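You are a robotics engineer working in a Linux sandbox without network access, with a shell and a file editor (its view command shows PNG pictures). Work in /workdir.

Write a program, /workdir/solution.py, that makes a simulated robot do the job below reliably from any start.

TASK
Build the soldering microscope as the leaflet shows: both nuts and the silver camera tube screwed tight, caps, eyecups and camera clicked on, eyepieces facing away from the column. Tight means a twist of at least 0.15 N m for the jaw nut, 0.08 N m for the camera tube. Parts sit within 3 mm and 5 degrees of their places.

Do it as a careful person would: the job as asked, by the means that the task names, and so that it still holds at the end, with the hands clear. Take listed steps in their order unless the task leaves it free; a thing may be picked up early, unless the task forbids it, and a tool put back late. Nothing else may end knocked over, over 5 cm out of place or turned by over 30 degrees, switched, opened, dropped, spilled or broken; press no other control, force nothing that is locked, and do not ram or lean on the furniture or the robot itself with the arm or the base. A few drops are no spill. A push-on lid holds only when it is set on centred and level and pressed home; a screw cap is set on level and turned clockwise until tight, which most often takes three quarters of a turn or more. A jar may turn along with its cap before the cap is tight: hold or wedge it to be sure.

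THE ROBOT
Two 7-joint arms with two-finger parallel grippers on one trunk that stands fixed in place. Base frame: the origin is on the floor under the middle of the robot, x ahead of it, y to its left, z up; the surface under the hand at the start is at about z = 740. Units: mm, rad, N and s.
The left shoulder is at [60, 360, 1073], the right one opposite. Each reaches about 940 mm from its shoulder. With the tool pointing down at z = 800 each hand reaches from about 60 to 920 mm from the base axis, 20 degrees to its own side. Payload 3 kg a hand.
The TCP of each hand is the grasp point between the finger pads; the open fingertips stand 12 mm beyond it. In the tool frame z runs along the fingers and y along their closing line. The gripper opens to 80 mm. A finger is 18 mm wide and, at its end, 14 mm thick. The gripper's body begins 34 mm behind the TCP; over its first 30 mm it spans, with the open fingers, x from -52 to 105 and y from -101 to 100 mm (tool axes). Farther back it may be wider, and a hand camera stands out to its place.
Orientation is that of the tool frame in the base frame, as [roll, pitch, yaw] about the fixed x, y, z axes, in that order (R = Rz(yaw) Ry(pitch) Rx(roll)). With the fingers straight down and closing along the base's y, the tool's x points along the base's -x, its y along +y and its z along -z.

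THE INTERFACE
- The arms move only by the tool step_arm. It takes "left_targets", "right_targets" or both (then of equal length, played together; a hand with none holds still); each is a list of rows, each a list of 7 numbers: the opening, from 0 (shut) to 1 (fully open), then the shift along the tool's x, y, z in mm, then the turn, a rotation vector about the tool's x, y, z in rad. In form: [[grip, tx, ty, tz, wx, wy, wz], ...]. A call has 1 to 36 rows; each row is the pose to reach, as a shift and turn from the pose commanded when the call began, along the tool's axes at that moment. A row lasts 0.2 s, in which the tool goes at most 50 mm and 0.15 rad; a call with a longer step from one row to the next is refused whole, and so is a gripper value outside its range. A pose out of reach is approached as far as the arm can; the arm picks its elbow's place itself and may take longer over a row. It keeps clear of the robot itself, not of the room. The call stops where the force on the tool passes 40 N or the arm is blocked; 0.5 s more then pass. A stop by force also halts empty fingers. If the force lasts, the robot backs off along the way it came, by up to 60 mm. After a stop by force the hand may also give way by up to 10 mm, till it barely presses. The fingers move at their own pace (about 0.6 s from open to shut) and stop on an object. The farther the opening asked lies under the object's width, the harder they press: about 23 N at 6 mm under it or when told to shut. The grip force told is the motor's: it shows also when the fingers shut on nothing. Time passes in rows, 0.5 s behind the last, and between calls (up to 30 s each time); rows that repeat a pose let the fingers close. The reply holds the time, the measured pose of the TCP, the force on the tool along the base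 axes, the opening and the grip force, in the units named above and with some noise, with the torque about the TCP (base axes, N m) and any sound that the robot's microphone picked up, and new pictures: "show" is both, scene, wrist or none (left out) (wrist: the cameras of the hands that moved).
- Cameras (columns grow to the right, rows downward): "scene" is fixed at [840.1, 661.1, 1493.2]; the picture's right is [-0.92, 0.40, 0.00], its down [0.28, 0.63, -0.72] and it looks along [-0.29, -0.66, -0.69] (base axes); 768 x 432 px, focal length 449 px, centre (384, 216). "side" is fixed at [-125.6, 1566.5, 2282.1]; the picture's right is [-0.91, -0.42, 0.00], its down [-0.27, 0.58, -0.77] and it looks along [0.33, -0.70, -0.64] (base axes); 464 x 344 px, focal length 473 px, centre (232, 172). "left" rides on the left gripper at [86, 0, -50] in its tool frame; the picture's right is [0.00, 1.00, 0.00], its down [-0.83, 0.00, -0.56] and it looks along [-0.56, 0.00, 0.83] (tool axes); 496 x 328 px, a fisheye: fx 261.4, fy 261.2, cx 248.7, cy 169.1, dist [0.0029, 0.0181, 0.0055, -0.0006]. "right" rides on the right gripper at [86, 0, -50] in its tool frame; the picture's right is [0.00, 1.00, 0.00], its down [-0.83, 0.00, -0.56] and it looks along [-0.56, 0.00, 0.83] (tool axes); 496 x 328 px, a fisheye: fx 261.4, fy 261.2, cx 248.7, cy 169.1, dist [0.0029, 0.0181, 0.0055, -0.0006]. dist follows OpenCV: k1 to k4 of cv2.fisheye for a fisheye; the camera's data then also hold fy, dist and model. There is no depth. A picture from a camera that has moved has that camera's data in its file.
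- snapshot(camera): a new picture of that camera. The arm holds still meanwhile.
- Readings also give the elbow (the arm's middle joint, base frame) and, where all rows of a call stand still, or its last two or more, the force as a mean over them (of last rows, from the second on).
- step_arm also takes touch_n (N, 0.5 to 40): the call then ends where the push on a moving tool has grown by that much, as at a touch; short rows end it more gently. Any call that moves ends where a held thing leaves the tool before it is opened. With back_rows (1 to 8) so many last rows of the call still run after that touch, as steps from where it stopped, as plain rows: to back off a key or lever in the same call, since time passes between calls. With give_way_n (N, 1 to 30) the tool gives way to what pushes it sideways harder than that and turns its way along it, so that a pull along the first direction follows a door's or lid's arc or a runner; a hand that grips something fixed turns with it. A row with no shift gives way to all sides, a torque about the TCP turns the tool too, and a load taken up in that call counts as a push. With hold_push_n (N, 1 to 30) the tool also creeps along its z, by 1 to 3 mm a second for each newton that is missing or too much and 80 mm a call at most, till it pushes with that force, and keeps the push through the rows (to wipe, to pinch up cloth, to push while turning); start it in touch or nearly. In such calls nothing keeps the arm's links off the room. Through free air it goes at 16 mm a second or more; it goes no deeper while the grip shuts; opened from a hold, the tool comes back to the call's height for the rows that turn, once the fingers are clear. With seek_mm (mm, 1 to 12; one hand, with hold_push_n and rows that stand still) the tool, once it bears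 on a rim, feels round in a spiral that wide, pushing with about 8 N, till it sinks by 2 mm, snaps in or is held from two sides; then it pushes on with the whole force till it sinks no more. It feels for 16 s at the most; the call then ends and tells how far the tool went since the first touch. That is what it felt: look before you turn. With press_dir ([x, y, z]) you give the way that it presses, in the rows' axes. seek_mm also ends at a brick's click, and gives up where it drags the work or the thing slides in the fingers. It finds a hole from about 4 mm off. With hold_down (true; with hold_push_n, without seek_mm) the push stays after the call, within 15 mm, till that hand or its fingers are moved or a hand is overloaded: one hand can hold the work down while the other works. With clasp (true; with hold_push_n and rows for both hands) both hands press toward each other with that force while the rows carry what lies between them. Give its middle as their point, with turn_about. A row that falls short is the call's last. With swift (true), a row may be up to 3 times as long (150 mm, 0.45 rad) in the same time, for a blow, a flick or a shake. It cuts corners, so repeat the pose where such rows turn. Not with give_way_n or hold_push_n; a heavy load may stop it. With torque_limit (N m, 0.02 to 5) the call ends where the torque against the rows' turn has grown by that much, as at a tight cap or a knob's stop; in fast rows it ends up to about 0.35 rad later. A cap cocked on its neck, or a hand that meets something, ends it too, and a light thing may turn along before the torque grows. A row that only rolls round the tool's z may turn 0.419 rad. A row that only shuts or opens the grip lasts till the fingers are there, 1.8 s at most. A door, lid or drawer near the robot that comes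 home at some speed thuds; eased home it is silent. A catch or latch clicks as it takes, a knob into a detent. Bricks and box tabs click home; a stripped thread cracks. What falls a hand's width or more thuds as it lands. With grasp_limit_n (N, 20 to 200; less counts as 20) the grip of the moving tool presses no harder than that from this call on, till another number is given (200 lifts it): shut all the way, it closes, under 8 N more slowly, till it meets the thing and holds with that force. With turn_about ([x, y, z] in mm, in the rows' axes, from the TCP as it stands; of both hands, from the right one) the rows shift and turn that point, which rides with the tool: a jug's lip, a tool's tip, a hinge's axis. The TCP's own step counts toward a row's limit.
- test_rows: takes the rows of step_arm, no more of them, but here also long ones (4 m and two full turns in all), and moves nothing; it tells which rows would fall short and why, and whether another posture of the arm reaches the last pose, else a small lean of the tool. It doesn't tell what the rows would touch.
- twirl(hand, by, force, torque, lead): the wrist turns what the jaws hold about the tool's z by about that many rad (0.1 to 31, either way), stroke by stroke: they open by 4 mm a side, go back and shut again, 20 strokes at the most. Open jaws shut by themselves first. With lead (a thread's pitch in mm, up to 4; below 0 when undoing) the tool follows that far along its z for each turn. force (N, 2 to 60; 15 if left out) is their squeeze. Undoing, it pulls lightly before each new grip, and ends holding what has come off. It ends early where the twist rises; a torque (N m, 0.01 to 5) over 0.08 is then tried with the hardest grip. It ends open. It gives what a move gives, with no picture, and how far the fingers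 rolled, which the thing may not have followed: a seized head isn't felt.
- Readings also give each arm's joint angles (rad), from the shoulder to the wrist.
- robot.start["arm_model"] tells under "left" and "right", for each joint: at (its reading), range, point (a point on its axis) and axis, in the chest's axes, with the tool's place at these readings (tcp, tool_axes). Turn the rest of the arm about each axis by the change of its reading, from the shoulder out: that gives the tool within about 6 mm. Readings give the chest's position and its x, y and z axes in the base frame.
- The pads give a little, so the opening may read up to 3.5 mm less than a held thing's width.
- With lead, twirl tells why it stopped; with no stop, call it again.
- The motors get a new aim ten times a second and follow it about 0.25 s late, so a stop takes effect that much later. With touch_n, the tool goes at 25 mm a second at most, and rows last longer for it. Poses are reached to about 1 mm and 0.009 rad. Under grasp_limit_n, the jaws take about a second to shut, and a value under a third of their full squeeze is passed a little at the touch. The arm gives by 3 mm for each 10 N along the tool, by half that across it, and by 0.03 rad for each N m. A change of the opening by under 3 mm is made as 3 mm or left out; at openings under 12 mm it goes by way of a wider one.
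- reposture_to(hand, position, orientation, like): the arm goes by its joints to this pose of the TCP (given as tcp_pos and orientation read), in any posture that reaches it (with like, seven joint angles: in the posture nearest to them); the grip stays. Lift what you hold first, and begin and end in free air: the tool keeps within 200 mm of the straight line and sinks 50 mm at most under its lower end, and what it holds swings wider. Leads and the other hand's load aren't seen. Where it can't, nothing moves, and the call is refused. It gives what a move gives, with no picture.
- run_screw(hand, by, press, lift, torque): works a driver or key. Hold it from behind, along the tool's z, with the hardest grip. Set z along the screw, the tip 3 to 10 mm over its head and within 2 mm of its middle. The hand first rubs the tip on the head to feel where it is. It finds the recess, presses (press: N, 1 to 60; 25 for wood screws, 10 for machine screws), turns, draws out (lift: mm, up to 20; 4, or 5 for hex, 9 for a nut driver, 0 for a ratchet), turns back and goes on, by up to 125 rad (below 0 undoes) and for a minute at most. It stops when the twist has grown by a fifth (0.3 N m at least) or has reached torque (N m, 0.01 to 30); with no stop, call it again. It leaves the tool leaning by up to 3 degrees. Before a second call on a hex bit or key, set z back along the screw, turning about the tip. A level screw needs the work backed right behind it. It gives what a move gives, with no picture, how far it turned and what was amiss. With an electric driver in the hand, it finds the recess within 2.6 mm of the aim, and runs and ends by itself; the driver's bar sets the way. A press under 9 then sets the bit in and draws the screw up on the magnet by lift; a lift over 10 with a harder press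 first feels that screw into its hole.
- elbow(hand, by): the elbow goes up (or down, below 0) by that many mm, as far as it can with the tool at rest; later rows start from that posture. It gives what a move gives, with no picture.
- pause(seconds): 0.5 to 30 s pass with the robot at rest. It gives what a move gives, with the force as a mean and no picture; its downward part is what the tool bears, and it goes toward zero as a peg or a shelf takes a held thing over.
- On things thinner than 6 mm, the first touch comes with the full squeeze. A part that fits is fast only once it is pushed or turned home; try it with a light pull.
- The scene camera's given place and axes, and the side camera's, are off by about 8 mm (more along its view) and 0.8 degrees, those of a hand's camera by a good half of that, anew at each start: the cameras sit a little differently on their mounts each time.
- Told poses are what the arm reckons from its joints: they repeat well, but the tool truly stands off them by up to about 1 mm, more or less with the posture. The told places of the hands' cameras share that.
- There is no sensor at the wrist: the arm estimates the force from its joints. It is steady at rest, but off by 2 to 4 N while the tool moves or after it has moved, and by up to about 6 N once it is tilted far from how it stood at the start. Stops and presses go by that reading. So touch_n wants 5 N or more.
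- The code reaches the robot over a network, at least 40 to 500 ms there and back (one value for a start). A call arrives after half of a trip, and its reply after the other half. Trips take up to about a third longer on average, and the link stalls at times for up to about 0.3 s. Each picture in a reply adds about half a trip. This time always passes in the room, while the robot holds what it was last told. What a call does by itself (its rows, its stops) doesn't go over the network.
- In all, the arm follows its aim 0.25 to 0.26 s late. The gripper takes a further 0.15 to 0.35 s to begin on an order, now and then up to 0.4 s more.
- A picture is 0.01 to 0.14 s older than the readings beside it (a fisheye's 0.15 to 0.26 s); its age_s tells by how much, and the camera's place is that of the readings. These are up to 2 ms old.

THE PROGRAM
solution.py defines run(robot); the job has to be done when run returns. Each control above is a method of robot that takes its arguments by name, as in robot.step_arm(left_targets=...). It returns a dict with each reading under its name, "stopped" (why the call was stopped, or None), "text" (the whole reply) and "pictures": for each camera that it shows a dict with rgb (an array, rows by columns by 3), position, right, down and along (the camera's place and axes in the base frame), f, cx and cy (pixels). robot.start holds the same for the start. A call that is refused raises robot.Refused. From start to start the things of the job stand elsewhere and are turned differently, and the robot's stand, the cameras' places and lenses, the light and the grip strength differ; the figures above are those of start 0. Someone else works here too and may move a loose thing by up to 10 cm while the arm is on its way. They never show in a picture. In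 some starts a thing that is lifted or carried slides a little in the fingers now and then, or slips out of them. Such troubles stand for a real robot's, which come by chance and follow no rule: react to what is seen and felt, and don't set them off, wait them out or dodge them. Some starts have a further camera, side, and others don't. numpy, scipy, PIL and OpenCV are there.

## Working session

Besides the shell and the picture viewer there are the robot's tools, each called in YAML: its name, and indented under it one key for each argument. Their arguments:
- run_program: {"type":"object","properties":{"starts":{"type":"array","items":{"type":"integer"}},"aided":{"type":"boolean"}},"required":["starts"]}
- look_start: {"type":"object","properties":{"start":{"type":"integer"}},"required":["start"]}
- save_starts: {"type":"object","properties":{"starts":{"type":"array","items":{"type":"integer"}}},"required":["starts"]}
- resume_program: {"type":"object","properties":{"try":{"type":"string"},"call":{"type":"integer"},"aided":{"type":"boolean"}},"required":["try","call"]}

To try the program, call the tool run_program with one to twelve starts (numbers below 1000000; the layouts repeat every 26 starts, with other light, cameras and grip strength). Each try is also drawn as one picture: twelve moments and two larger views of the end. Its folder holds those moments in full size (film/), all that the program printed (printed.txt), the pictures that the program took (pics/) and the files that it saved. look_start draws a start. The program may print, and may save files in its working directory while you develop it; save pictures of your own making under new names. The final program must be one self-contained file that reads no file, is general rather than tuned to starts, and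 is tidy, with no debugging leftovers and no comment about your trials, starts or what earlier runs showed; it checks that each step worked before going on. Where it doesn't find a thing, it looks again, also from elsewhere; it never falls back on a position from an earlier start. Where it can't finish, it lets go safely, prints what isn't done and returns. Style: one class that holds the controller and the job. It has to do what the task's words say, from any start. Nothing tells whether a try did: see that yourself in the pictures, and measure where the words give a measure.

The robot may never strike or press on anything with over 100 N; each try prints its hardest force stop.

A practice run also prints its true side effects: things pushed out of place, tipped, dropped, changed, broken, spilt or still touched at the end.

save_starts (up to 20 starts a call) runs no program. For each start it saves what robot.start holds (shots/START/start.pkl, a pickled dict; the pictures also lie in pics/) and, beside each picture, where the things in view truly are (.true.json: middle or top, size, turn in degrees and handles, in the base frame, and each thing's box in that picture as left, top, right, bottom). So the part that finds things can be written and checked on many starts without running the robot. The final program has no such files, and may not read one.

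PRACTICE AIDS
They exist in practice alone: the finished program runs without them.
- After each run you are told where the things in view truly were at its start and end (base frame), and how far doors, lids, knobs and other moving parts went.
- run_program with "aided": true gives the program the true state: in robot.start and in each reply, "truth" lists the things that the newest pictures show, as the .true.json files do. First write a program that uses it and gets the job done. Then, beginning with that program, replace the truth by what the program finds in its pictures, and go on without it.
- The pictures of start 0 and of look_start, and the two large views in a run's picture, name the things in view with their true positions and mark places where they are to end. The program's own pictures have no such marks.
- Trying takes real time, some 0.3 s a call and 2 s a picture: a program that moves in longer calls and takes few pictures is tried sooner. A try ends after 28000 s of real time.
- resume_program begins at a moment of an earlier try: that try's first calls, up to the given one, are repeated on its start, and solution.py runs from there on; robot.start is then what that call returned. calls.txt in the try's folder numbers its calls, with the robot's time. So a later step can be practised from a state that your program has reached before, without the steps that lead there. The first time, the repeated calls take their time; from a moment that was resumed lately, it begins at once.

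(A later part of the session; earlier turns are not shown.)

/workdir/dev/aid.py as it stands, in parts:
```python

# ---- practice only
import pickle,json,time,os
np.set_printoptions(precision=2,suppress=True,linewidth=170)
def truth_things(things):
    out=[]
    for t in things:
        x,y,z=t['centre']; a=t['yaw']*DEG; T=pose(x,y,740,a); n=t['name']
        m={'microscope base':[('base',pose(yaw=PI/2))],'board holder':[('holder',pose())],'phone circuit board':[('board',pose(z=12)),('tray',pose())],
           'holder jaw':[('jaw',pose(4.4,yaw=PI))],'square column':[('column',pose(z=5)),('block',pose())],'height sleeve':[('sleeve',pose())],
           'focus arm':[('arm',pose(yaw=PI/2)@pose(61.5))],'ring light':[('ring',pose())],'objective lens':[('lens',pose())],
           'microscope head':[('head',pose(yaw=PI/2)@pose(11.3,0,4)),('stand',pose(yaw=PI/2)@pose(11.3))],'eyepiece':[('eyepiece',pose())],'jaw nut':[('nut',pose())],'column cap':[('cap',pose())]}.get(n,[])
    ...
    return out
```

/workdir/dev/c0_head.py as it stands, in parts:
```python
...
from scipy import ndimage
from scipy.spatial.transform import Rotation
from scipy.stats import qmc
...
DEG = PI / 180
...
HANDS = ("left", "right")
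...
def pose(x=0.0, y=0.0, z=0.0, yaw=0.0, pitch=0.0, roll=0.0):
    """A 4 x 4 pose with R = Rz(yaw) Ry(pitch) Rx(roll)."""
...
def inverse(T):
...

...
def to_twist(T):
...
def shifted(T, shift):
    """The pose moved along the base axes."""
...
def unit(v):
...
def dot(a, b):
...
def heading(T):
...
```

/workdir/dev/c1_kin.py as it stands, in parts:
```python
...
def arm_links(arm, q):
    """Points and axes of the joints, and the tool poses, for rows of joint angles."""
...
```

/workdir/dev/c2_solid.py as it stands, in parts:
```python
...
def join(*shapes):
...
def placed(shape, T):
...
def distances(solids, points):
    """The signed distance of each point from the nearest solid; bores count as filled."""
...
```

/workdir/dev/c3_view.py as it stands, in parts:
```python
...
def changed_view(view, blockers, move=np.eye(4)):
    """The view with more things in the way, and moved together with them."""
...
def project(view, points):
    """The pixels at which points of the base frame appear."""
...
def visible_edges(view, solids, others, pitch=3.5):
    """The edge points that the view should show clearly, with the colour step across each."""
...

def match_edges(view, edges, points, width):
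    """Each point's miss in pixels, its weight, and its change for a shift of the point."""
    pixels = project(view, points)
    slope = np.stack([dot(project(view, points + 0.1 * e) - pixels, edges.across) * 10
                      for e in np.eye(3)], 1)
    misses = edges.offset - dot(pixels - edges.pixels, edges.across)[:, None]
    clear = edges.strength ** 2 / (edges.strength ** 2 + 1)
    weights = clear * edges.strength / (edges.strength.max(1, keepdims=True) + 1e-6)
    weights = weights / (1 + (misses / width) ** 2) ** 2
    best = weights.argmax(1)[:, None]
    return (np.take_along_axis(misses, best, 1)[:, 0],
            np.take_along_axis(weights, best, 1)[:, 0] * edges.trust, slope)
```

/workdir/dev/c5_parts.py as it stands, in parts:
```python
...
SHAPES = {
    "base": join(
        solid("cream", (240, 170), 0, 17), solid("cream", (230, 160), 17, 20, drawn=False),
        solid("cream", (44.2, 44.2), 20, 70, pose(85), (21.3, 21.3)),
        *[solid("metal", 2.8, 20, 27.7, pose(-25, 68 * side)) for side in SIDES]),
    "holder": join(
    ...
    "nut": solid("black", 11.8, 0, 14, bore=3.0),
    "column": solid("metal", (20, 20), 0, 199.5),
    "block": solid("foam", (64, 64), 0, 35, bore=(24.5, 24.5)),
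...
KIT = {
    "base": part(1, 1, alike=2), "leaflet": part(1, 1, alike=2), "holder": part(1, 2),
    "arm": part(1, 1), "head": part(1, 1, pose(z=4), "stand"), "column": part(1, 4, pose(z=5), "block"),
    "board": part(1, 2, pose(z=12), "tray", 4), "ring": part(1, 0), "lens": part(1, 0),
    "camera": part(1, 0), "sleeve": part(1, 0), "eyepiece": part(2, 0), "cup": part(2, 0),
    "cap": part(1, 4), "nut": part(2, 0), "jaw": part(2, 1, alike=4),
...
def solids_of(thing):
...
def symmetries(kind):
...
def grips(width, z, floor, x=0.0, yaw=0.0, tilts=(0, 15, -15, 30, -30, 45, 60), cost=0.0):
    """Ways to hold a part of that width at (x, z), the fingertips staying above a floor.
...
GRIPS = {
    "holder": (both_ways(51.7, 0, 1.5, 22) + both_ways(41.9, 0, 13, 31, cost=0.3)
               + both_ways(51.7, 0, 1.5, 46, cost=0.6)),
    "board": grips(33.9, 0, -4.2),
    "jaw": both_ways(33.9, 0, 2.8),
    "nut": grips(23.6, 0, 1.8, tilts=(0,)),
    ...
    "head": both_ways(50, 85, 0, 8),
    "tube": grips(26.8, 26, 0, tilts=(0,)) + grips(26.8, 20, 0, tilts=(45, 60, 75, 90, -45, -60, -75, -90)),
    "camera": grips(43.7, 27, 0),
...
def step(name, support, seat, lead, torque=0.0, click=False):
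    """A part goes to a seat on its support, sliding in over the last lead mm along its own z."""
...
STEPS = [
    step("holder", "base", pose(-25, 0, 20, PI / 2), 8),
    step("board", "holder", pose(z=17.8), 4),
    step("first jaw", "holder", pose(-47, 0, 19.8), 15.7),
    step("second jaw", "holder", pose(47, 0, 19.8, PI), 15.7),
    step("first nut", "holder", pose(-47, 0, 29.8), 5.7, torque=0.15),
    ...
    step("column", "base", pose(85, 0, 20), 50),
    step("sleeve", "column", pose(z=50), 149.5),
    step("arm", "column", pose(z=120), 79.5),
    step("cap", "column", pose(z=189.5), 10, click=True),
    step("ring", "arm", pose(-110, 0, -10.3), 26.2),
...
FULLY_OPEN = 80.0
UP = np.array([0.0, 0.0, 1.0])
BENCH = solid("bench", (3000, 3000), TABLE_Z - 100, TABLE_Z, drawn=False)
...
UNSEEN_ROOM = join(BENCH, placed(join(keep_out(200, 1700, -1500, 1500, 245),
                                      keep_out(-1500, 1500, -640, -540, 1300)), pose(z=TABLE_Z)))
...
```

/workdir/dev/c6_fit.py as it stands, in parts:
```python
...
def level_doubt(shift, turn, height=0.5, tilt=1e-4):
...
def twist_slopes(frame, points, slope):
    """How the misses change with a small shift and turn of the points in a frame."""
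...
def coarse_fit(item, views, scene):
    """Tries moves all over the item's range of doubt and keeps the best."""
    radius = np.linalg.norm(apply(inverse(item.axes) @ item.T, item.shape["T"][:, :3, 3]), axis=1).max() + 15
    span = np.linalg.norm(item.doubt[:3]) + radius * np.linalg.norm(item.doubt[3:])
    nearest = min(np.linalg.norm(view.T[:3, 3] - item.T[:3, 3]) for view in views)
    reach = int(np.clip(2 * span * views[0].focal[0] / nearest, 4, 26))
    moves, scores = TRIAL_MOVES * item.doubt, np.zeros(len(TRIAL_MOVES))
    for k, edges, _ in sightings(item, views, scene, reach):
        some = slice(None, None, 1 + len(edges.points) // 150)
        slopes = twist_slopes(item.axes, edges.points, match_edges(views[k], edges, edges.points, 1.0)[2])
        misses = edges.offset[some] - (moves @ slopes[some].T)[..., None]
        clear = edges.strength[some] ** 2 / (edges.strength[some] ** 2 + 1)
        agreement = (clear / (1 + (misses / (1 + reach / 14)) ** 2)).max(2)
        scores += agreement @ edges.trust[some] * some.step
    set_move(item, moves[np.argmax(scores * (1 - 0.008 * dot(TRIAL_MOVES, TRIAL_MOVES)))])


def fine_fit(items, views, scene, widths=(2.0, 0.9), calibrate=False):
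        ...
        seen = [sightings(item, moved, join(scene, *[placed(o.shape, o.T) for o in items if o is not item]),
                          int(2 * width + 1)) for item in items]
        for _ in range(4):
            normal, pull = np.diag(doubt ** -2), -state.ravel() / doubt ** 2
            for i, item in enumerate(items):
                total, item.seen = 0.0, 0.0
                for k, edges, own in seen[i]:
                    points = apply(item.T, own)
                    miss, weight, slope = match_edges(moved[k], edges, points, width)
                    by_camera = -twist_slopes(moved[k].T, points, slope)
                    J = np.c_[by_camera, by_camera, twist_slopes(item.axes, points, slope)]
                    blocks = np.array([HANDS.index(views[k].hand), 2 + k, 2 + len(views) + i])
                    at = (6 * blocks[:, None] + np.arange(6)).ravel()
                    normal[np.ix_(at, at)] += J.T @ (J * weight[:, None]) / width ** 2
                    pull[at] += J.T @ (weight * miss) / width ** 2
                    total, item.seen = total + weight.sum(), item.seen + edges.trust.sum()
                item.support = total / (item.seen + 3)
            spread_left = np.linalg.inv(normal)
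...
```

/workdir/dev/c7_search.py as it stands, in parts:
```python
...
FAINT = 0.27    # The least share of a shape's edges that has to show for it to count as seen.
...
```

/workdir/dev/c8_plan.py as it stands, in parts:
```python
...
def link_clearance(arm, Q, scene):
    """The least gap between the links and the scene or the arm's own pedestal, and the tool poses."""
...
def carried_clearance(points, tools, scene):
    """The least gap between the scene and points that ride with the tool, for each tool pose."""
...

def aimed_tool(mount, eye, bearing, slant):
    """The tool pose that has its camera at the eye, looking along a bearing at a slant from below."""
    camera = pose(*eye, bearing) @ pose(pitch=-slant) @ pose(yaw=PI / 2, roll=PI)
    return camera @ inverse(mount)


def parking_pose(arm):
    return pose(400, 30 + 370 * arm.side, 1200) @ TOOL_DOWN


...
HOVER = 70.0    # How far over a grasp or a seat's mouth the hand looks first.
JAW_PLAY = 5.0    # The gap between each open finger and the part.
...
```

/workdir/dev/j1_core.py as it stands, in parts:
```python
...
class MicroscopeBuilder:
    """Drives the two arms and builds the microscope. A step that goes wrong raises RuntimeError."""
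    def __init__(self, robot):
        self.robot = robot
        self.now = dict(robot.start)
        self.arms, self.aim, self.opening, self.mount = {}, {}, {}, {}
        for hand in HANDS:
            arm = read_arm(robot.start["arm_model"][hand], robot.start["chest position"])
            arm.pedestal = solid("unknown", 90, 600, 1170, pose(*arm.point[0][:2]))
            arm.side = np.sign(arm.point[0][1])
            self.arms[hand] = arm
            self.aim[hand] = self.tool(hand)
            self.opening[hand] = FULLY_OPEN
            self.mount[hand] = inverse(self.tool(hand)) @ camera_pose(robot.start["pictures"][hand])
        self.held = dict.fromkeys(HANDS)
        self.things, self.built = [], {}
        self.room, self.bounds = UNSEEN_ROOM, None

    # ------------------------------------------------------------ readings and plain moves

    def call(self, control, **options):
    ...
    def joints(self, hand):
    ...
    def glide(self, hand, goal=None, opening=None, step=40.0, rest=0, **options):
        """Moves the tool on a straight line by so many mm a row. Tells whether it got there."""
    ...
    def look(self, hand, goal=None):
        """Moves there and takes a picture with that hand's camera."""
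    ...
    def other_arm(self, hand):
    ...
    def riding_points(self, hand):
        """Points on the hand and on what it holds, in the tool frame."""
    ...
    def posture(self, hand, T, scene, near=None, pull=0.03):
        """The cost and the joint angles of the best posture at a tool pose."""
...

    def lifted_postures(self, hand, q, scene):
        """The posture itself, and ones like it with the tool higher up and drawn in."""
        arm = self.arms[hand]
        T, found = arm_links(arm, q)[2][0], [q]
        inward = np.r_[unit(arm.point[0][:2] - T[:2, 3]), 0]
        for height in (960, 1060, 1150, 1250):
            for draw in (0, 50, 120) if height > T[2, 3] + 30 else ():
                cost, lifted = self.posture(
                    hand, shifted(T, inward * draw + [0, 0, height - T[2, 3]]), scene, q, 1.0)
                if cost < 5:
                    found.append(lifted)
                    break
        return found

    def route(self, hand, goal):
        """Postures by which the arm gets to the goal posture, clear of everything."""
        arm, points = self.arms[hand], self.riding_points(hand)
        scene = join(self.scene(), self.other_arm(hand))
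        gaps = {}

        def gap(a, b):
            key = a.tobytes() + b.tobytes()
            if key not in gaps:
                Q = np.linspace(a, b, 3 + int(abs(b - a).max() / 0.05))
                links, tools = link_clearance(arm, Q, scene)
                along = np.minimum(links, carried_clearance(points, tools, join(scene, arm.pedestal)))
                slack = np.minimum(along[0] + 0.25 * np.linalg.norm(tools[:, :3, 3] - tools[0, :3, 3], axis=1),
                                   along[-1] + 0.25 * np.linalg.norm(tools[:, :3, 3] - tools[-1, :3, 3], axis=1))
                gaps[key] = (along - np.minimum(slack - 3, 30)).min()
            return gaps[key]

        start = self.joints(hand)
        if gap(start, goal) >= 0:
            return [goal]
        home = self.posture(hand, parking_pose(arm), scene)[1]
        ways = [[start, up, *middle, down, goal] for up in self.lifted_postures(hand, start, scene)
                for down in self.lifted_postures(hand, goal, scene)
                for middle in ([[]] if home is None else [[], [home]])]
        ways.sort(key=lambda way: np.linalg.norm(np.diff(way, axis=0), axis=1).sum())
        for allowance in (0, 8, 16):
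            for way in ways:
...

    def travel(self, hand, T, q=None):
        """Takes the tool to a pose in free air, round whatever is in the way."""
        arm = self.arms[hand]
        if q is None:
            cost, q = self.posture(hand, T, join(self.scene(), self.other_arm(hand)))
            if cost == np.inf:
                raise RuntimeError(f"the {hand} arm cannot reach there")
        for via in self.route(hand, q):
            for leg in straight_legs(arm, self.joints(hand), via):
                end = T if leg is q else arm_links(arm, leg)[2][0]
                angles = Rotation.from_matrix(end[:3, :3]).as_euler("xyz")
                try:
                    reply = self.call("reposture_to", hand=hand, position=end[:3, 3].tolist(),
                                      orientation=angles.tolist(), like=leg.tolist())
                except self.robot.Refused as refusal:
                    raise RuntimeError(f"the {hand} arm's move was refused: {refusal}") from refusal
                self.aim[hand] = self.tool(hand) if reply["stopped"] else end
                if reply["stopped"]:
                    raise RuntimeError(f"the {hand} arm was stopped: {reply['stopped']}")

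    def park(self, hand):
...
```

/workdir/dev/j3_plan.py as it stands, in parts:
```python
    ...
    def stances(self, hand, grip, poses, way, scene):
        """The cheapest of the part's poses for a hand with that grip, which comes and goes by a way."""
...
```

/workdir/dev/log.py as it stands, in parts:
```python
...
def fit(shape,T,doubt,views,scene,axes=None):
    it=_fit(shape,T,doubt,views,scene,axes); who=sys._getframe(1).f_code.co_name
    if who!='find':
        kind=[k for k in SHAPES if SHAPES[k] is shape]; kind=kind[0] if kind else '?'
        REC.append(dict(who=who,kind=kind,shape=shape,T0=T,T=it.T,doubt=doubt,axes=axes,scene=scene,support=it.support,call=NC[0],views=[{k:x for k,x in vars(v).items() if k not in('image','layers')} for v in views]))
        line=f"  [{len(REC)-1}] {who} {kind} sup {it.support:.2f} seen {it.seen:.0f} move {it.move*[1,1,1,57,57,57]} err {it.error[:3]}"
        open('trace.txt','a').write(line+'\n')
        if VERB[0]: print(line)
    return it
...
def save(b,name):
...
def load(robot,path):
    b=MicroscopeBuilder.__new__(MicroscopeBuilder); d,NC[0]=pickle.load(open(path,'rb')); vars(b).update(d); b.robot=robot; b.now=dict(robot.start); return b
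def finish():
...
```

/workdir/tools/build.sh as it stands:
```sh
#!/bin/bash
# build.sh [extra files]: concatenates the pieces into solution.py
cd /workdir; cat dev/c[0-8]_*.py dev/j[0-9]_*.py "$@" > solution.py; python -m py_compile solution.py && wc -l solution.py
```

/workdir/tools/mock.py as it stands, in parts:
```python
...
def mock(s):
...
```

```bash
cd /workdir; python - <<'EOF'
p='dev/c3_view.py'; s=open(p).read()
s=s.replace('''def match_edges(view, edges, points, width):
    """Each point's miss in pixels, its weight, and its change for a shift of the point."""
    pixels = project(view, points)
    slope = np.stack([dot(project(view, points + 0.1 * e) - pixels, edges.across) * 10
                      for e in np.eye(3)], 1)
    misses = edges.offset - dot(pixels - edges.pixels, edges.across)[:, None]
''','''def edge_slopes(view, edges, points):
    """By how many pixels each point moves across its edge for a mm along each base axis."""
    pixels = project(view, points)
    return np.stack([dot(project(view, points + 0.1 * e) - pixels, edges.across) * 10 for e in np.eye(3)], 1)


def match_edges(view, edges, points, width):
    """Each point's miss in pixels, and its weight."""
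    misses = edges.offset - dot(project(view, points) - edges.pixels, edges.across)[:, None]
''').replace('''    return (np.take_along_axis(misses, best, 1)[:, 0],
            np.take_along_axis(weights, best, 1)[:, 0] * edges.trust, slope)
''','''    return np.take_along_axis(misses, best, 1)[:, 0], np.take_along_axis(weights, best, 1)[:, 0] * edges.trust
''').rstrip('\n')+'\n'
open(p,'w').write(s)
p='dev/c6_fit.py'; s=open(p).read()
s=s.replace("match_edges(views[k], edges, edges.points, 1.0)[2])","edge_slopes(views[k], edges, edges.points))")
s=s.replace('''                    miss, weight, slope = match_edges(moved[k], edges, points, width)
''','''                    miss, weight = match_edges(moved[k], edges, points, width)
                    slope = edge_slopes(moved[k], edges, points)
''')
s+='''

def information(view, solids, others, frame):
    """How firmly a view would fix the shifts and turns of the solids in a frame."""
    edges = visible_edges(view, solids, others, 6.0)
    J = twist_slopes(frame, edges.points, edge_slopes(view, edges, edges.points))
    return J.T @ (J * edges.trust[:, None]) * 20 / (edges.trust.sum() + 20)
'''
open(p,'w').write(s)
p='dev/c5_parts.py'; s=open(p).read()
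s=s.replace('''"tube": grips(26.8, 26, 0, tilts=(0,)) + grips(26.8, 20, 0, tilts=(45, 60, 75, 90, -45, -60, -75, -90)),''','''"tube": grips(26.8, 27, 0, tilts=(0,)) + grips(26.8, 21, 0, tilts=(90, -90), cost=-3.5),''')
s=s.replace('''step("arm", "column", pose(z=120), 79.5)''','''step("arm", "column", pose(z=120), 80)''').replace("pose(z=50), 149.5","pose(z=50), 150").replace("pose(z=189.5), 10","pose(z=190), 10").replace("0, 199.5)","0, 200)")
open(p,'w').write(s)
EOF
cat > dev/j4_hands.py <<'EOF'

    # ------------------------------------------------------------ close looks

    def with_load(self, view):
        thing = self.held[view.hand]
        if thing is None:
            return view
        return changed_view(view, placed(SHAPES[thing.kind], view.tool @ thing.in_hand))

    def sight(self, things, views, doubt, axes):
        """Fits things to the views as one body. Its pose is the move that corrects them."""
        return fit(join(*map(solids_of, things)), np.eye(4), doubt,
                   [self.with_load(view) for view in views], self.scene(*things), axes)

    def locate(self, thing, views, doubt, axes=None):
        """Corrects a thing's pose by close views. Tells whether they show it."""
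        item = self.sight([thing], views, doubt, thing.T if axes is None else axes)
        if item.support > FAINT:
            thing.T = item.T @ thing.T
        return item.support > FAINT

    def near(self, mouth, *without):
        """The things already built round a place."""
        return [thing for thing in self.built.values() if not any(thing is other for other in without)
                and distances(solids_of(thing), mouth[:3, 3]) < 40]

    def locate_work(self, mouth, views, *without):
        """Corrects the pose of all that is built by how it looks round a place."""
        lean = 0.008 if "column" in self.built else 0.001
        item = self.sight(self.near(mouth, *without), views, [1.5, 1.5, 0.8, lean, lean, 0.01], mouth)
        if item.support > FAINT:
            for thing in self.built.values():
                thing.T = item.T @ thing.T
        return item.support > FAINT

    def look_round(self, hand, things, mouth):
        """A view from where the tool is, and the two nearby that best fix things round a place."""
        first, scene = self.look(hand), join(self.scene(), self.other_arm(hand))
        solids, others = join(*map(solids_of, things)), self.scene(*things)
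        points, start, q = self.riding_points(hand), self.aim[hand], self.joints(hand)
        across = unit(start[:3, 1] - mouth[:3, 2] * (start[:3, 1] @ mouth[:3, 2]))
        options = []
        for sideways in (-55, -20, 20, 55):
            for ahead in (-60, -30, 0, 30, 60):
                T = shifted(start, sideways * across + ahead * np.cross(across, mouth[:3, 2]))
                if carried_clearance(points, np.array([T, (T + start) / 2]), scene).min() > 12:
                    view = changed_view(self.with_load(first), join(), T @ inverse(start))
                    options.append((T, information(view, solids, others, mouth)))
        known = np.diag(np.array([2, 2, 1, 0.01, 0.01, 0.01]) ** -2.0)
        known += information(self.with_load(first), solids, others, mouth)
        views = [first]
        while options and len(views) < 3:
            best = np.argmin([np.linalg.inv(known + gain)[:2, :2].trace() for _, gain in options])
            T, gain = options.pop(best)
            if self.posture(hand, T, scene, q, 3.0)[0] < self.posture(hand, start, scene, q, 3.0)[0] + 1.5:
                if len(views) > 1 and carried_clearance(points, (T + self.aim[hand])[None] / 2, scene)[0] < 12:
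                    self.glide(hand, start)
                views.append(self.look(hand, T))
                known += gain
                options = [option for option in options if np.linalg.norm(option[0] - T) > 38]
        self.glide(hand, start)
        return views

    def gauge(self, hand, views):
        """Corrects how the thing sits in the fingers. Tells whether the views show it there."""
        thing, tool = self.held[hand], views[-1].tool
        riding = [changed_view(view, self.scene(), tool @ inverse(view.tool)) for view in views]
        firm, slid = (fit(SHAPES[thing.kind], tool @ thing.in_hand, [shift, 0.4, shift, 0.006, lean, 0.006],
                          riding, join(), tool) for shift, lean in ((0.2, 0.012), (2.5, 0.06)))
        item = slid if slid.support > 1.15 * firm.support else firm
        if item.support > FAINT:
            thing.in_hand = inverse(tool) @ item.T
        return item.support > FAINT

    # ------------------------------------------------------------ taking and putting

    def pick(self, plan):
        hand, thing, grip = plan.hand, plan.thing, plan.grip
        thing.T = plan.take.T
        self.park(HANDS[hand == "left"])
        self.travel(hand, plan.take.high, plan.take.q)
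        self.opening[hand] = min(grip.width + 2 * JAW_PLAY, FULLY_OPEN)
        turn = 1e-4 if KIT[thing.kind].turns == 0 and abs(thing.T[2, 2]) > 0.9 else 0.05
        views = [self.look(hand)]
        doubt = level_doubt(3, turn, 0.7)
        self.locate(thing, views, doubt, pose(*thing.T[:3, 3]))
        views.append(self.look(hand, shifted(thing.T @ grip.T, 25 * UP)))
        self.locate(thing, views, doubt, pose(*thing.T[:3, 3]))
        self.glide(hand, thing.T @ grip.T, step=5, touch_n=8)
        self.glide(hand, opening=max(grip.width - 10, 0), rest=2)
        thing.in_hand = inverse(self.tool(hand)) @ thing.T
        thing.in_hand[1, 3] = 0
        self.held[hand] = thing
        self.glide(hand, shifted(self.aim[hand], 10 * UP), step=4)
        view = self.look(hand, shifted(self.aim[hand], (HOVER - 10) * UP))
        self.gauge(hand, [view])

    def press(self, hand, way, force, **options):
        """Pushes along a way with a force, and eases off again."""
        self.glide(hand, rest=2, hold_push_n=force, press_dir=(way @ self.aim[hand][:3, :3]).tolist(), **options)
        reply = dict(self.now)
        push = max(-way @ self.now[hand + "_wrist_force"], 0)
        self.glide(hand, shifted(self.aim[hand], -way * 0.3 * push), step=3, rest=1)
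        self.aim[hand] = self.tool(hand)
        return reply

    def put(self, plan, step):
        hand, thing = plan.hand, plan.thing
        support = self.built[step.support]
        seat = inverse(support.T) @ plan.put.T

        def over(height):
            return support.T @ seat @ pose(z=height) @ inverse(thing.in_hand)

        def mouth():
            return support.T @ seat @ pose(z=step.lead)

        def left():
            return (inverse(support.T @ seat) @ self.tool(hand) @ thing.in_hand)[2, 3]

        self.travel(hand, plan.put.high, plan.put.q)
        views = self.look_round(hand, self.near(mouth()), mouth())
        self.gauge(hand, views)
        self.locate_work(mouth(), views)
        self.locate(support, views, [0.5, 0.5, 0.3, 0.004, 0.004, 0.008 if KIT[support.kind].turns else 1e-4], mouth())
        self.gauge(hand, [self.look(hand, over(step.lead + 12))])
        self.glide(hand, over(step.lead + 3), step=3, rest=1)
        lag = self.aim[hand] @ inverse(self.tool(hand))
        self.glide(hand, lag @ over(max(step.lead - 8, -3)), step=1.5, touch_n=7)
        if step.lead > 5 and not self.now["stopped"]:
            self.glide(hand, lag @ over(min(8, step.lead - 8)), step=5, touch_n=9)
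            if not self.now["stopped"]:
                self.glide(hand, lag @ over(-3), step=1.5, touch_n=7)
        print("   left", round(left(), 1))
        axis = (support.T @ seat)[:3, 2]
        if step.click or (left() > 2.5 and not step.torque):
            self.press(hand, -axis, 25 if step.click else 8, seek_mm=3)
            print("   left", round(left(), 1))
        if step.torque and plan.grip.tilt == 0:
            self.screw(hand, step, plan)
        thing.T = support.T @ seat
        self.held[hand] = None
        self.glide(hand, opening=plan.grip.width + 2 * JAW_PLAY, rest=2)
        self.glide(hand, shifted(self.aim[hand], axis * 15), step=8)
        self.glide(hand, shifted(self.aim[hand], axis * max(30, step.lead)))
        views = self.look_round(hand, [thing], thing.T)
        self.locate_work(mouth(), views)
        thing.T = support.T @ seat
        self.locate(thing, views, [1.5, 1.5, 2, 0.015, 0.015, 0.02 if KIT[thing.kind].turns else 1e-4])
        print("   off", to_twist(inverse(support.T @ seat) @ thing.T) * [1, 1, 1, 57, 57, 57])
        if step.torque and plan.grip.tilt:
            return
        thing.built = True
        self.built[step.name] = thing

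    def do(self, step):
        goal = self.built[step.support].T @ step.seat
        if step.kind == "head":
            goal = goal @ pose(yaw=heading(self.built["base"].T) - heading(goal))
        things = [thing for thing in self.things if thing.kind == step.kind and not thing.built]
        plan = self.plan(things, [goal @ turn for turn in symmetries(step.kind)], goal[:3, 2] * (step.lead + 50))
        print(step.name, plan.hand, round(plan.grip.tilt / DEG), plan.grip.T[:3, 3], round(plan.take.cost, 1), round(plan.put.cost, 1))
        self.pick(plan)
        self.put(plan, step)
EOF
python - <<'EOF'
p='/workdir/dev/log.py'; s=open(p).read()
s=s.replace("kind=kind[0] if kind else '?'","kind=kind[0] if kind else '+'.join(t.kind for t in sys._getframe(1).f_locals.get('things',[]))")
s=s.replace("who=sys._getframe(1).f_code.co_name","who=sys._getframe(1).f_code.co_name; who=sys._getframe(2).f_code.co_name if who in('sight','<genexpr>') else who")
open(p,'w').write(s)
EOF
cat > dev/r1.py <<'EOF'
def screw(self,hand,step,plan):
    for k in range(3):
        r=self.call("twirl", hand=hand, by=25 if step.kind=='nut' else 6, force=20, torque=step.torque+0.07, lead=1.0)
        self.aim[hand] = self.tool(hand)
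        if r['stopped']: break
MicroscopeBuilder.screw=screw
def run(robot):
    b=load(robot,'/workdir/runs/013_start0/ck_cap.pkl')
    try:
        for st in STEPS[9:14]:
            save(b,st.name); b.do(st)
        save(b,'tube2')
    except Exception: traceback.print_exc(file=sys.stdout)
    finish()
EOF
tools/build.sh dev/aid.py dev/log.py dev/r1.py
```

```text
1514 solution.py
```

resume_program:
  try: "013_start0"
  call: 259

```text
start 0: the program ran to its end; ended at 915 s after 108 calls; force stops 0; side effects: none; picture: runs/014_start0/film.png
truly, at the start (base frame, mm): microscope base middle [581.0, -29.0, 775.0], turned -87.0 degrees; board holder middle [540.0, 263.0, 758.0], turned 55.0 degrees; phone circuit board middle [411.0, 151.0, 754.0], turned -99.0 degrees; holder jaw middle [541.0, 398.0, 745.0], turned 149.0 degrees; holder jaw middle [562.0, 145.0, 745.0], turned -2.0 degrees; square column middle [672.0, 153.0, 845.0], turned -84.0 degrees; height sleeve middle [376.0, -44.0, 775.0], turned -113.0 degrees; focus arm middle [817.0, 225.0, 769.0], turned 118.0 degrees; ring light middle [663.0, -347.0, 758.0], turned -34.0 degrees; objective lens middle [523.0, -427.0, 754.0], turned -87.0 degrees; microscope head middle [659.0, -211.0, 806.0], turned -75.0 degrees; eyepiece middle [780.0, 29.0, 763.0], turned -21.0 degrees; eyepiece middle [407.0, -263.0, 763.0], turned -179.0 degrees; jaw nut middle [565.0, -313.0, 747.0], turned 55.0 degrees; jaw nut middle [456.0, -268.0, 747.0], turned -110.0 degrees; column cap middle [493.0, 129.0, 748.0], turned 97.0 degrees
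truly, at the end (base frame, mm): microscope base middle [581.0, -29.0, 775.0], turned -87.0 degrees; board holder middle [556.0, -30.0, 778.0], turned -87.0 degrees; phone circuit board middle [556.0, -31.0, 780.0], turned -87.0 degrees; holder jaw middle [558.0, -73.0, 785.0], turned -88.0 degrees; holder jaw middle [553.0, 13.0, 785.0], turned 94.0 degrees; square column middle [665.0, -25.0, 860.0], turned -87.0 degrees; height sleeve middle [666.0, -25.0, 845.0], turned -169.0 degrees; focus arm middle [602.0, -28.0, 908.0], turned -87.0 degrees; ring light middle [555.0, -30.0, 886.0], turned 133.0 degrees; objective lens middle [555.0, -30.0, 901.0], turned -24.0 degrees; microscope head middle [543.0, -30.0, 956.0], turned -87.0 degrees; eyepiece middle [780.0, 29.0, 763.0], turned -21.0 degrees; eyepiece middle [407.0, -263.0, 763.0], turned -179.0 degrees; jaw nut middle [553.0, 17.0, 801.0], turned -173.0 degrees; jaw nut middle [558.0, -77.0, 798.0], turned -19.0 degrees; column cap middle [664.0, -25.0, 956.0], turned -177.0 degrees
851.0 stopped in row 8 (right hand): touch
   left 0.6
  [34] locate_work arm+ring sup 0.29 seen 772 move [-0.09 -0.06 -0.13 -0.33 -0.33 -0.  ] err [0.25 0.26 0.3 ]
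  [35] locate lens sup 0.50 seen 507 move [-0.41  0.27  0.45 -0.1   0.58  0.  ] err [0.3  0.29 0.27]
   off [-0.41  0.27  0.45 -0.1   0.58  0.  ]
== before head call 340 clock 861.8
head right 0 [ 8.  0. 85.] 0.1 0.1
  [36] locate head sup 0.40 seen 443 move [-0.02  0.17  0.27 -0.    0.    0.09] err [0.31 0.31 0.29]
  [37] locate head sup 0.37 seen 1039 move [-0.02  0.06  0.1  -0.    0.   -0.06] err [0.25 0.26 0.24]
  [38] gauge head sup 0.32 seen 627 move [-0.06  0.17  0.1   0.15  0.07  0.05] err [0.16 0.24 0.17]
  [39] gauge head sup 0.32 seen 626 move [-0.16  0.17  0.31  0.12  0.09  0.02] err [0.29 0.24 0.3 ]
  [40] gauge head sup 0.31 seen 1953 move [-0.05  0.11  0.1  -0.15 -0.03 -0.15] err [0.15 0.21 0.15]
  [41] gauge head sup 0.31 seen 1955 move [-0.11  0.11  0.24 -0.16 -0.02 -0.16] err [0.23 0.21 0.24]
  [42] locate_work arm+ring+lens sup 0.54 seen 627 move [ 0.41  0.43  0.16 -0.46 -0.05  0.06] err [0.27 0.27 0.34]
  [43] locate lens sup 0.68 seen 270 move [ 0.03  0.02  0.02  0.01 -0.03  0.  ] err [0.25 0.24 0.26]
  [44] gauge head sup 0.33 seen 663 move [-0.03  0.02  0.03 -0.03 -0.03 -0.  ] err [0.16 0.24 0.17]
  [45] gauge head sup 0.33 seen 663 move [-0.09  0.02  0.11 -0.03 -0.03 -0.  ] err [0.29 0.24 0.29]
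  #359 step_ r ['touch_n'] p=[561.9 -29.8 979.3] F=[ 0.   0.1 -4.8] Tz=-0.06 w=54.0 t=900.1 stopped in row 8 (right hand): touch
   left 0.2
  [46] locate_work arm+ring+lens sup 0.30 seen 354 move [-0.48  0.04  0.04 -0.14 -0.02  0.05] err [0.33 0.33 0.44]
  [47] locate head sup 0.32 seen 1235 move [ 0.71  0.32 -0.21 -0.01 -0.23 -0.27] err [0.28 0.3  0.24]
   off [ 0.71  0.32 -0.21 -0.01 -0.23 -0.27]
== before tube call 366 clock 911.3
tube left 90 [ 0.  0. 21.] 1.5 2.2
Traceback (most recent call last):
  File "solution.py", line 1511, in run
    save(b,st.name); b.do(st)
                     ~~~~^^^^
  File "solution.py", line 1447, in do
    self.pick(plan)
    ~~~~~~~~~^^^^^^
  File "solution.py", line 1365, in pick
    self.travel(hand, plan.take.high, plan.take.q)
    ~~~~~~~~~~~^^^^^^^^^^^^^^^^^^^^^^^^^^^^^^^^^^^
  File "solution.py", line 1124, in travel
    for via in self.route(hand, q):
               ~~~~~~~~~~^^^^^^^^^
  File "solution.py", line 1115, in route
    raise RuntimeError(f"no clear way for the {hand} arm")
RuntimeError: no clear way for the left arm
cpu 15
```

```bash
cd /workdir; sed -n 5,22p runs/014_start0/printed.txt | cut -c1-330; grep -v '^  \[' runs/014_start0/printed.txt | sed -n 8,14p | cut -c1-200
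```

```text
  [2] gauge cap sup 0.53 seen 94 move [-0.05 -0.03 -0.1  -0.01  0.85 -0.09] err [0.18 0.25 0.17]
  [3] gauge cap sup 0.57 seen 93 move [ 0.23 -0.05 -0.65 -0.01  1.56 -0.09] err [0.43 0.25 0.38]
  [4] gauge cap sup 0.60 seen 291 move [ 0.01  0.03 -0.15 -0.03  0.73 -0.27] err [0.16 0.21 0.16]
  [5] gauge cap sup 0.60 seen 290 move [ 0.25  0.04 -0.56 -0.01  1.07 -0.31] err [0.3  0.21 0.28]
  [6] locate_work column+arm sup 0.53 seen 555 move [-0.2  -0.23  0.18  0.22 -0.57  0.08] err [0.29 0.26 0.33]
  [7] locate column sup 0.46 seen 69 move [-1.17 -0.08 -0.23  0.01  0.02 -0.  ] err [0.26 0.24 0.27]
  [8] gauge cap sup 0.53 seen 96 move [ 0.01  0.02 -0.06 -0.02  0.05 -0.06] err [0.18 0.24 0.17]
  [9] gauge cap sup 0.54 seen 102 move [ 0.37  0.02 -0.45 -0.    0.3  -0.11] err [0.42 0.24 0.37]
   left 0.5
  #279 step_ l ['hold_push_n', 'press_dir', 'seek_mm'] p=[665.5 -26.4 961.7] F=[0.1 0.9 2.1] Tz=0.06 w=27.6 t=745.2 the left tool went since the first touch: [1.3, -0.2, -1.1] | heard: snap | stopped in row 3 (left hand): it sank and bears again, or is held from two sides; the commanded pose is now the measured one
   left -0.8
  [10] locate_work column+arm sup 0.50 seen 481 move [ 0.09  0.73  0.33 -0.27 -0.21 -0.1 ] err [0.31 0.27 0.33]
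  [11] locate cap sup 0.79 seen 237 move [-0.29 -0.64 -1.17 -0.52  0.25 -0.39] err [0.27 0.26 0.3 ]
   off [-0.29 -0.64 -1.17 -0.52  0.25 -0.39]
== before ring call 287 clock 757.2
ring right 15 [ 0.   0.  41.3] 0.1 1.1
  [12] locate ring sup 0.57 seen 155 move [ 0.27  0.08  0.13 -0.   -0.   -0.  ] err [0.35 0.34 0.39]
  [13] locate ring sup 0.48 seen 346 move [ 0.06  0.04 -0.07 -0.   -0.   -0.  ] err [0.28 0.28 0.3 ]
ring right 15 [ 0.   0.  41.3] 0.1 1.1
  #307 step_ r ['touch_n'] p=[554.3 -30.6 909.6] F=[ 0.  -0.1  1.7] Tz=-0.02 w=58.2 t=801.8 stopped in row 8 (right hand): touch
   left 0.4
   off [ 0.66 -0.12 -0.04  0.5  -0.58 -0.  ]
== before lens call 314 clock 812.5
lens right 0 [ 0.   0.  31.8] 0.0 0.6
  #333 step_ r ['touch_n'] p=[555.  -30.2 919.1] F=[ 1.4  0.2 -0.2] Tz=0.02 w=50.1 t=851.0 stopped in row 8 (right hand): touch
```

```bash
cd /workdir; cat >> tools/mock.py <<'EOF'
def from_ck(path,s=0):
    b=MicroscopeBuilder.__new__(MicroscopeBuilder); d,_=pickle.load(open(path,'rb')); vars(b).update(d); b.now={}
    for h in HANDS: park_mock(b,h)
    return b
def park_mock(b,h):
    T=parking_pose(b.arms[h]); b.now[h+'_joint angles']=b.arms[h].at; b.now[h+'_joint angles']=b.posture(h,T,BENCH)[1]; b.now[h+'_grip_width']=50
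    b.now[h+'_tcp_pos']=T[:3,3]; b.now[h+'_orientation']=Rotation.from_matrix(T[:3,:3]).as_euler('xyz')
EOF
cat > /tmp/p3.py <<'EOF'
exec(open('/workdir/tools/mock.py').read())
b=from_ck('/workdir/runs/014_start0/ck_tube.pkl'); st=STEPS[13]; goal=b.built['head'].T@st.seat
t=[t for t in b.things if t.kind=='tube'][0]; print(t.T[:3,3],heading(t.T))
for g in GRIPS['tube']:
  for h in HANDS:
    a=b.stances(h,g,[t.T@S for S in symmetries('tube')],HOVER*UP,b.scene(t)); p=b.stances(h,g,[goal@S for S in symmetries('tube')],50*UP,b.scene(t))
    print(round(g.tilt/DEG),h,a.cost,getattr(a,'gaps',0),getattr(a,'q',0),p.cost,getattr(p,'gaps',0), p.high[:3,2] if p.cost<99 else '')
    if a.cost<99: print('   vs other',link_clearance(b.arms[h],a.q[None],b.other_arm(h))[0])
EOF
python /tmp/p3.py
```

```text
[ 370.66 -345.92  753.42] 0.7022979441480693
0 left inf 0 0 0.042162967789442445 (np.float64(32.81643201672918), np.float64(13.583512642901066)) [ 0.02 -0.01 -1.  ]
0 right inf 0 0 0.03212768028467628 (np.float64(34.18658945275859), np.float64(15.000815861925684)) [ 0.02 -0.01 -1.  ]
90 left 1.532892330903745 (np.float64(13.227397976497441), np.float64(1.4195715608211685)) [ 1.11  0.99  0.03  1.18 -0.03  0.98 -1.1 ] 2.2609369074321135 (np.float64(4.828187733632913), np.float64(7.1070892257252005)) [-0.45 -0.89 -0.  ]
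   vs other [71.58]
90 right 3.549439220156837 (np.float64(13.227397976497441), np.float64(1.4195715608211685)) [ 1.78  0.35 -1.42  2.87  1.02  0.41  1.63] 2.1486467636115165 (np.float64(4.827857825243715), np.float64(7.107142780215934)) [-0.54  0.84 -0.02]
   vs other [82.74]
-90 left 2.614788758147859 (np.float64(11.619205819339161), np.float64(1.4195715608211685)) [ 1.45  1.06 -0.5   1.16  0.5   1.04  1.81] inf 0 
   vs other [71.58]
-90 right 3.8235952673049933 (np.float64(11.619205819339161), np.float64(1.4195715608211685)) [-1.58  0.3   1.43  2.88 -0.96  0.37 -0.14] inf 0 
   vs other [82.66]
```

```bash
cd /workdir; python - <<'EOF'
p='dev/j1_core.py'; s=open(p).read()
a=s.index('    def lifted_postures'); b=s.index('    def travel')
s=s[:a]+'''    def lifted_postures(self, hand, q, scene):
        """Postures like this one, with the tool higher up and drawn in."""
        arm = self.arms[hand]
        T, found = arm_links(arm, q)[2][0], []
        inward = np.r_[unit(arm.point[0][:2] - T[:2, 3]), 0]
        for height in (900, 990, 1080, 1170, 1260):
            for draw in (0, 50, 120) if height > T[2, 3] + 30 else ():
                cost, lifted = self.posture(hand, shifted(T, inward * draw + UP * (height - T[2, 3])), scene, q, 1.0)
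                if cost < 5:
                    found.append(lifted)
                    break
        return found

    def stray_postures(self, hand, start, goal, scene, count):
        """Postures somewhere between two others, with the tool at chance places over the bench."""
        arm, found = self.arms[hand], []
        for share in self.chance.random(count):
            near = start + share * (goal - start)
            T = pose(yaw=self.chance.normal(0, 0.4)) @ arm_links(arm, near)[2][0]
            T[:3, 3] = self.chance.uniform((250, -400, 950), (700, 400, 1330))
            cost, q = self.posture(hand, T, scene, near, 0.3)
            if cost < 6:
                found.append(q)
        return found

    def route(self, hand, goal):
        """Postures by which the arm gets to the goal posture, clear of everything."""
        arm, points, start = self.arms[hand], self.riding_points(hand), self.joints(hand)
        scene = join(self.scene(), self.other_arm(hand))

        def gaps(Q):
            links, tools = link_clearance(arm, Q, scene)
            return np.minimum(links, carried_clearance(points, tools, join(scene, arm.pedestal))), tools[:, :3, 3]

        def clear(a, b):
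            along, path = gaps(np.linspace(a, b, 3 + int(abs(b - a).max() / 0.05)))
            wanted = np.minimum(*[along[end] - 3 + 0.25 * np.linalg.norm(path - path[end], axis=1) for end in (0, -1)])
            return (along >= np.minimum(wanted, 28)).all()

        if clear(start, goal):
            return [goal]
        nodes, tried = [start, goal], {(0, 1): False}
        more = self.lifted_postures(hand, start, scene) + self.lifted_postures(hand, goal, scene)
        for _ in range(6):
            nodes += [q for q in more if gaps(q)[0][0] > 18]
            lengths = np.linalg.norm(np.array(nodes)[:, None] - nodes, axis=2) + 0.3
            while True:
                for (i, j), is_clear in tried.items():
                    if not is_clear:
                        lengths[i, j] = lengths[j, i] = 0
                way = shortest_way(lengths)
                untried = [leg for leg in map(tuple, map(sorted, zip(way, way[1:]))) if leg not in tried]
                if not untried:
                    break
                tried[untried[0]] = clear(*[nodes[k] for k in untried[0]])
            if way:
                return [nodes[k] for k in way[1:]]
            more = self.stray_postures(hand, start, goal, scene, 20)
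        raise RuntimeError(f"no clear way for the {hand} arm")

'''+s[b:]
s=s.replace("        self.room, self.bounds = UNSEEN_ROOM, None\n","        self.room, self.bounds = UNSEEN_ROOM, None\n        self.chance = np.random.default_rng(0)\n")
open(p,'w').write(s)
p='dev/c8_plan.py'; s=open(p).read()
s=s.replace('''def aimed_tool(''','''def shortest_way(lengths):
    """The nodes from the first to the second of a graph (0 is no link), or none."""
    before = csgraph.dijkstra(lengths, indices=1, return_predecessors=True)[1]
    way = [0] if before[0] >= 0 else []
    while way and way[-1] != 1:
        way.append(int(before[way[-1]]))
    return way


def aimed_tool(''').replace("pose(400, 30 + 370 * arm.side, 1200)","pose(330, 20 + 390 * arm.side, 1300)")
open(p,'w').write(s)
p='dev/c0_head.py'; s=open(p).read()
s=s.replace("from scipy.spatial.transform","from scipy.sparse import csgraph\nfrom scipy.spatial.transform")
open(p,'w').write(s)
p='dev/log.py'; s=open(p).read()
s=s.replace("vars(b).update(d); b.robot=robot;","vars(b).update(d); b.robot=robot; b.chance=np.random.default_rng(0);")
open(p,'w').write(s)
p='tools/mock.py'; s=open(p).read()
s=s.replace("vars(b).update(d); b.now={}","vars(b).update(d); b.now={}; b.chance=np.random.default_rng(0)")
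open(p,'w').write(s)
EOF
cat >> /tmp/p3.py <<'EOF'
print(b.joints('left'),b.joints('right'),arm_links(b.arms['right'],b.joints('right'))[0][0])
p=b.plan([t],[goal@S for S in symmetries('tube')],50*UP); t0=time.time(); print(np.array(b.route(p.hand,p.take.q)),time.time()-t0)
b.now['left_joint angles']=p.take.q; t0=time.time(); print(np.array(b.route(p.hand,p.put.q)),time.time()-t0)
EOF
python /tmp/p3.py | tail -16
cat > dev/r1.py <<'EOF'
def screw(self,hand,step,plan):
    for k in range(3):
        r=self.call("twirl", hand=hand, by=25 if step.kind=='nut' else 6, force=20, torque=step.torque+0.07, lead=1.0)
        self.aim[hand] = self.tool(hand)
        if r['stopped']: break
MicroscopeBuilder.screw=screw
def run(robot):
    b=load(robot,'/workdir/runs/014_start0/ck_tube.pkl')
    try:
        b.do(STEPS[13]); save(b,'tube2')
        GRIPS['tube']=GRIPS['tube'][:1]
        b.do(STEPS[13]); save(b,'camera')
    except Exception: traceback.print_exc(file=sys.stdout)
    finish()
EOF
tools/build.sh dev/aid.py dev/log.py dev/r1.py
```

```text
90 right 3.5662035161788816 (np.float64(13.227397976497441), np.float64(1.4195715608211685)) [ 1.78  0.35 -1.42  2.87  1.02  0.41  1.63] 2.1507169643782293 (np.float64(4.827857825243715), np.float64(7.107142780215934)) [-0.54  0.84 -0.02]
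   vs other [82.74]
-90 left 2.626607597221402 (np.float64(11.619205819339161), np.float64(1.4195715608211685)) [ 1.45  1.06 -0.5   1.16  0.5   1.04  1.81] inf 0 
   vs other [77.18]
-90 right 3.8373797122062197 (np.float64(11.619205819339161), np.float64(1.4195715608211685)) [-1.58  0.3   1.43  2.88 -0.96  0.37 -0.14] inf 0 
   vs other [82.66]
[-0.1  -0.82 -0.04  2.19 -0.03  1.77 -0.14] [-0.   -0.83 -0.02  2.19 -0.01  1.78 -0.02] [[  60.1  -360.2  1073.1 ]
 [  60.1  -360.2  1073.1 ]
 [-172.62 -359.39 1286.82]
 [-116.89 -360.96 1347.58]
 [ 241.98 -368.47 1507.  ]
 [ 241.98 -368.47 1507.  ]
 [ 329.97 -370.01 1400.  ]]
[[ 1.11  0.99  0.03  1.18 -0.03  0.98 -1.1 ]] 0.09506845474243164
[[ 0.49  0.06  0.12  1.51  0.19  1.76 -0.98]
 [ 0.04  0.54  0.32  1.76  1.35  1.58  0.85]] 0.8837318420410156
1539 solution.py
```

resume_program:
  try: "014_start0"
  call: 366

```text
start 0: the program ran to its end; ended at 1096 s after 52 calls; force stops 0; side effects: none; picture: runs/015_start0/film.png
truly, at the start (base frame, mm): microscope base middle [581.0, -29.0, 775.0], turned -87.0 degrees; board holder middle [540.0, 263.0, 758.0], turned 55.0 degrees; phone circuit board middle [411.0, 151.0, 754.0], turned -99.0 degrees; holder jaw middle [541.0, 398.0, 745.0], turned 149.0 degrees; holder jaw middle [562.0, 145.0, 745.0], turned -2.0 degrees; square column middle [672.0, 153.0, 845.0], turned -84.0 degrees; height sleeve middle [376.0, -44.0, 775.0], turned -113.0 degrees; focus arm middle [817.0, 225.0, 769.0], turned 118.0 degrees; ring light middle [663.0, -347.0, 758.0], turned -34.0 degrees; objective lens middle [523.0, -427.0, 754.0], turned -87.0 degrees; microscope head middle [659.0, -211.0, 806.0], turned -75.0 degrees; eyepiece middle [780.0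, 29.0, 763.0], turned -21.0 degrees; eyepiece middle [407.0, -263.0, 763.0], turned -179.0 degrees; jaw nut middle [565.0, -313.0, 747.0], turned 55.0 degrees; jaw nut middle [456.0, -268.0, 747.0], turned -110.0 degrees; column cap middle [493.0, 129.0, 748.0], turned 97.0 degrees
truly, at the end (base frame, mm): microscope base middle [581.0, -29.0, 775.0], turned -87.0 degrees; board holder middle [556.0, -30.0, 778.0], turned -87.0 degrees; phone circuit board middle [556.0, -31.0, 780.0], turned -87.0 degrees; holder jaw middle [558.0, -73.0, 785.0], turned -88.0 degrees; holder jaw middle [553.0, 13.0, 785.0], turned 94.0 degrees; square column middle [665.0, -25.0, 860.0], turned -87.0 degrees; height sleeve middle [666.0, -25.0, 845.0], turned -169.0 degrees; focus arm middle [602.0, -28.0, 908.0], turned -87.0 degrees; ring light middle [555.0, -30.0, 886.0], turned 137.0 degrees; objective lens middle [554.0, -30.0, 901.0], turned -19.0 degrees; microscope head middle [542.0, -31.0, 956.0], turned -84.0 degrees; eyepiece middle [780.0, 29.0, 763.0], turned -21.0 degrees; eyepiece middle [407.0, -263.0, 763.0], turned -179.0 degrees; jaw nut middle [553.0, 17.0, 801.0], turned -173.0 degrees; jaw nut middle [558.0, -77.0, 798.0], turned -19.0 degrees; column cap middle [664.0, -25.0, 956.0], turned -177.0 degrees
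01 -0.03  0.   -0.12 -0.04] err [0.18 0.24 0.18]
  [9] gauge tube sup 0.39 seen 119 move [-0.06 -0.01 -0.28  0.   -0.87 -0.02] err [0.48 0.24 0.5 ]
  #385 step_ l ['touch_n'] p=[ 571.7  -28.6 1015. ] F=[ 2.9 -3.8 -0.1] Tz=-0.64 w=25.8 t=954.1 stopped in row 5 (left hand): touch
   left 3.4
  [10] locate_work head sup 0.38 seen 368 move [-0.61  0.15 -1.34 -0.36 -0.75  0.27] err [0.38 0.31 0.44]
  [11] locate tube sup 0.12 seen 142 move [ 0.72 -0.48 -3.56  0.22  0.12 -0.  ] err [0.71 0.55 0.87]
   off [ 0.  0.  0.  0.  0. -0.]
== before tube2 call 392 clock 964.8
tube right 0 [ 0.  0. 27.] 0.0 0.0
  [12] locate tube sup 0.30 seen 103 move [ 2.35  1.7   0.49 -0.   -0.   -0.  ] err [0.55 0.42 0.59]
  [13] locate tube sup 0.26 seen 241 move [-0.67 -0.5   1.65 -0.    0.   -0.  ] err [0.43 0.34 0.42]
  [14] gauge tube sup 0.22 seen 124 move [-0.03  0.17  0.01 -0.05 -0.66 -0.  ] err [0.18 0.25 0.18]
  [15] gauge tube sup 0.58 seen 121 move [ 1.84  0.23 -3.2   0.02  1.34  0.  ] err [0.42 0.24 0.37]
  [16] gauge tube sup 0.61 seen 358 move [ 0.02  0.1  -0.02  0.01  0.03  0.  ] err [0.16 0.21 0.16]
  [17] gauge tube sup 0.61 seen 359 move [ 0.11  0.1  -0.09  0.    0.    0.  ] err [0.29 0.21 0.27]
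  [18] locate_work head sup 0.05 seen 297 move [-0.36  0.91 -0.7  -0.21 -0.13 -0.21] err [0.39 0.45 0.73]
  [19] locate head sup 0.04 seen 300 move [-0.29  0.33 -0.1  -0.01  0.03 -0.13] err [0.29 0.33 0.29]
  [20] gauge tube sup 0.45 seen 133 move [ 0.02  0.03 -0.01 -0.07  0.03  0.  ] err [0.18 0.24 0.17]
  [21] gauge tube sup 0.46 seen 132 move [ 0.18  0.03 -0.1  -0.09  0.03  0.  ] err [0.46 0.24 0.38]
  #408 step_ r ['touch_n'] p=[ 573.3  -28.2 1016.8] F=[ 0.9 -1.2 -0.1] Tz=-0.03 w=26.1 t=996.8 stopped in row 6 (right hand): touch
   left 3.4
  #409 twirl r ['by', 'force', 'torque', 'lead'] p=[ 570.   -29.4 1016.3] F=[ 0.5 -1.  -0.5] Tz=-0.09 w=41.4 t=1026.2 fingers rolled: 6.004 | strokes: 4
  #410 twirl r ['by', 'force', 'torque', 'lead'] p=[ 569.3  -29.2 1016.5] F=[ 1.1 -0.1 -0.9] Tz=-0.14 w=41.4 t=1056.1 fingers rolled: 6.004 | strokes: 4
  #411 twirl r ['by', 'force', 'torque', 'lead'] p=[ 568.2  -29.6 1017.5] F=[ 0.9 -0.8 -0.5] Tz=-0.08 w=41.4 t=1085.2 fingers rolled: 6.004 | strokes: 4
  [22] locate_work head sup 0.01 seen 273 move [-0.32 -0.4  -0.05 -0.05 -0.07  0.13] err [0.65 0.53 0.79]
  [23] locate tube sup 0.02 seen 141 move [-0.74  0.58 -1.17 -0.2  -0.3  -0.  ] err [0.76 0.72 1.81]
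   off [ 0.  0.  0. -0. -0.  0.]
== before camera call 418 clock 1096.0
cpu 7
```

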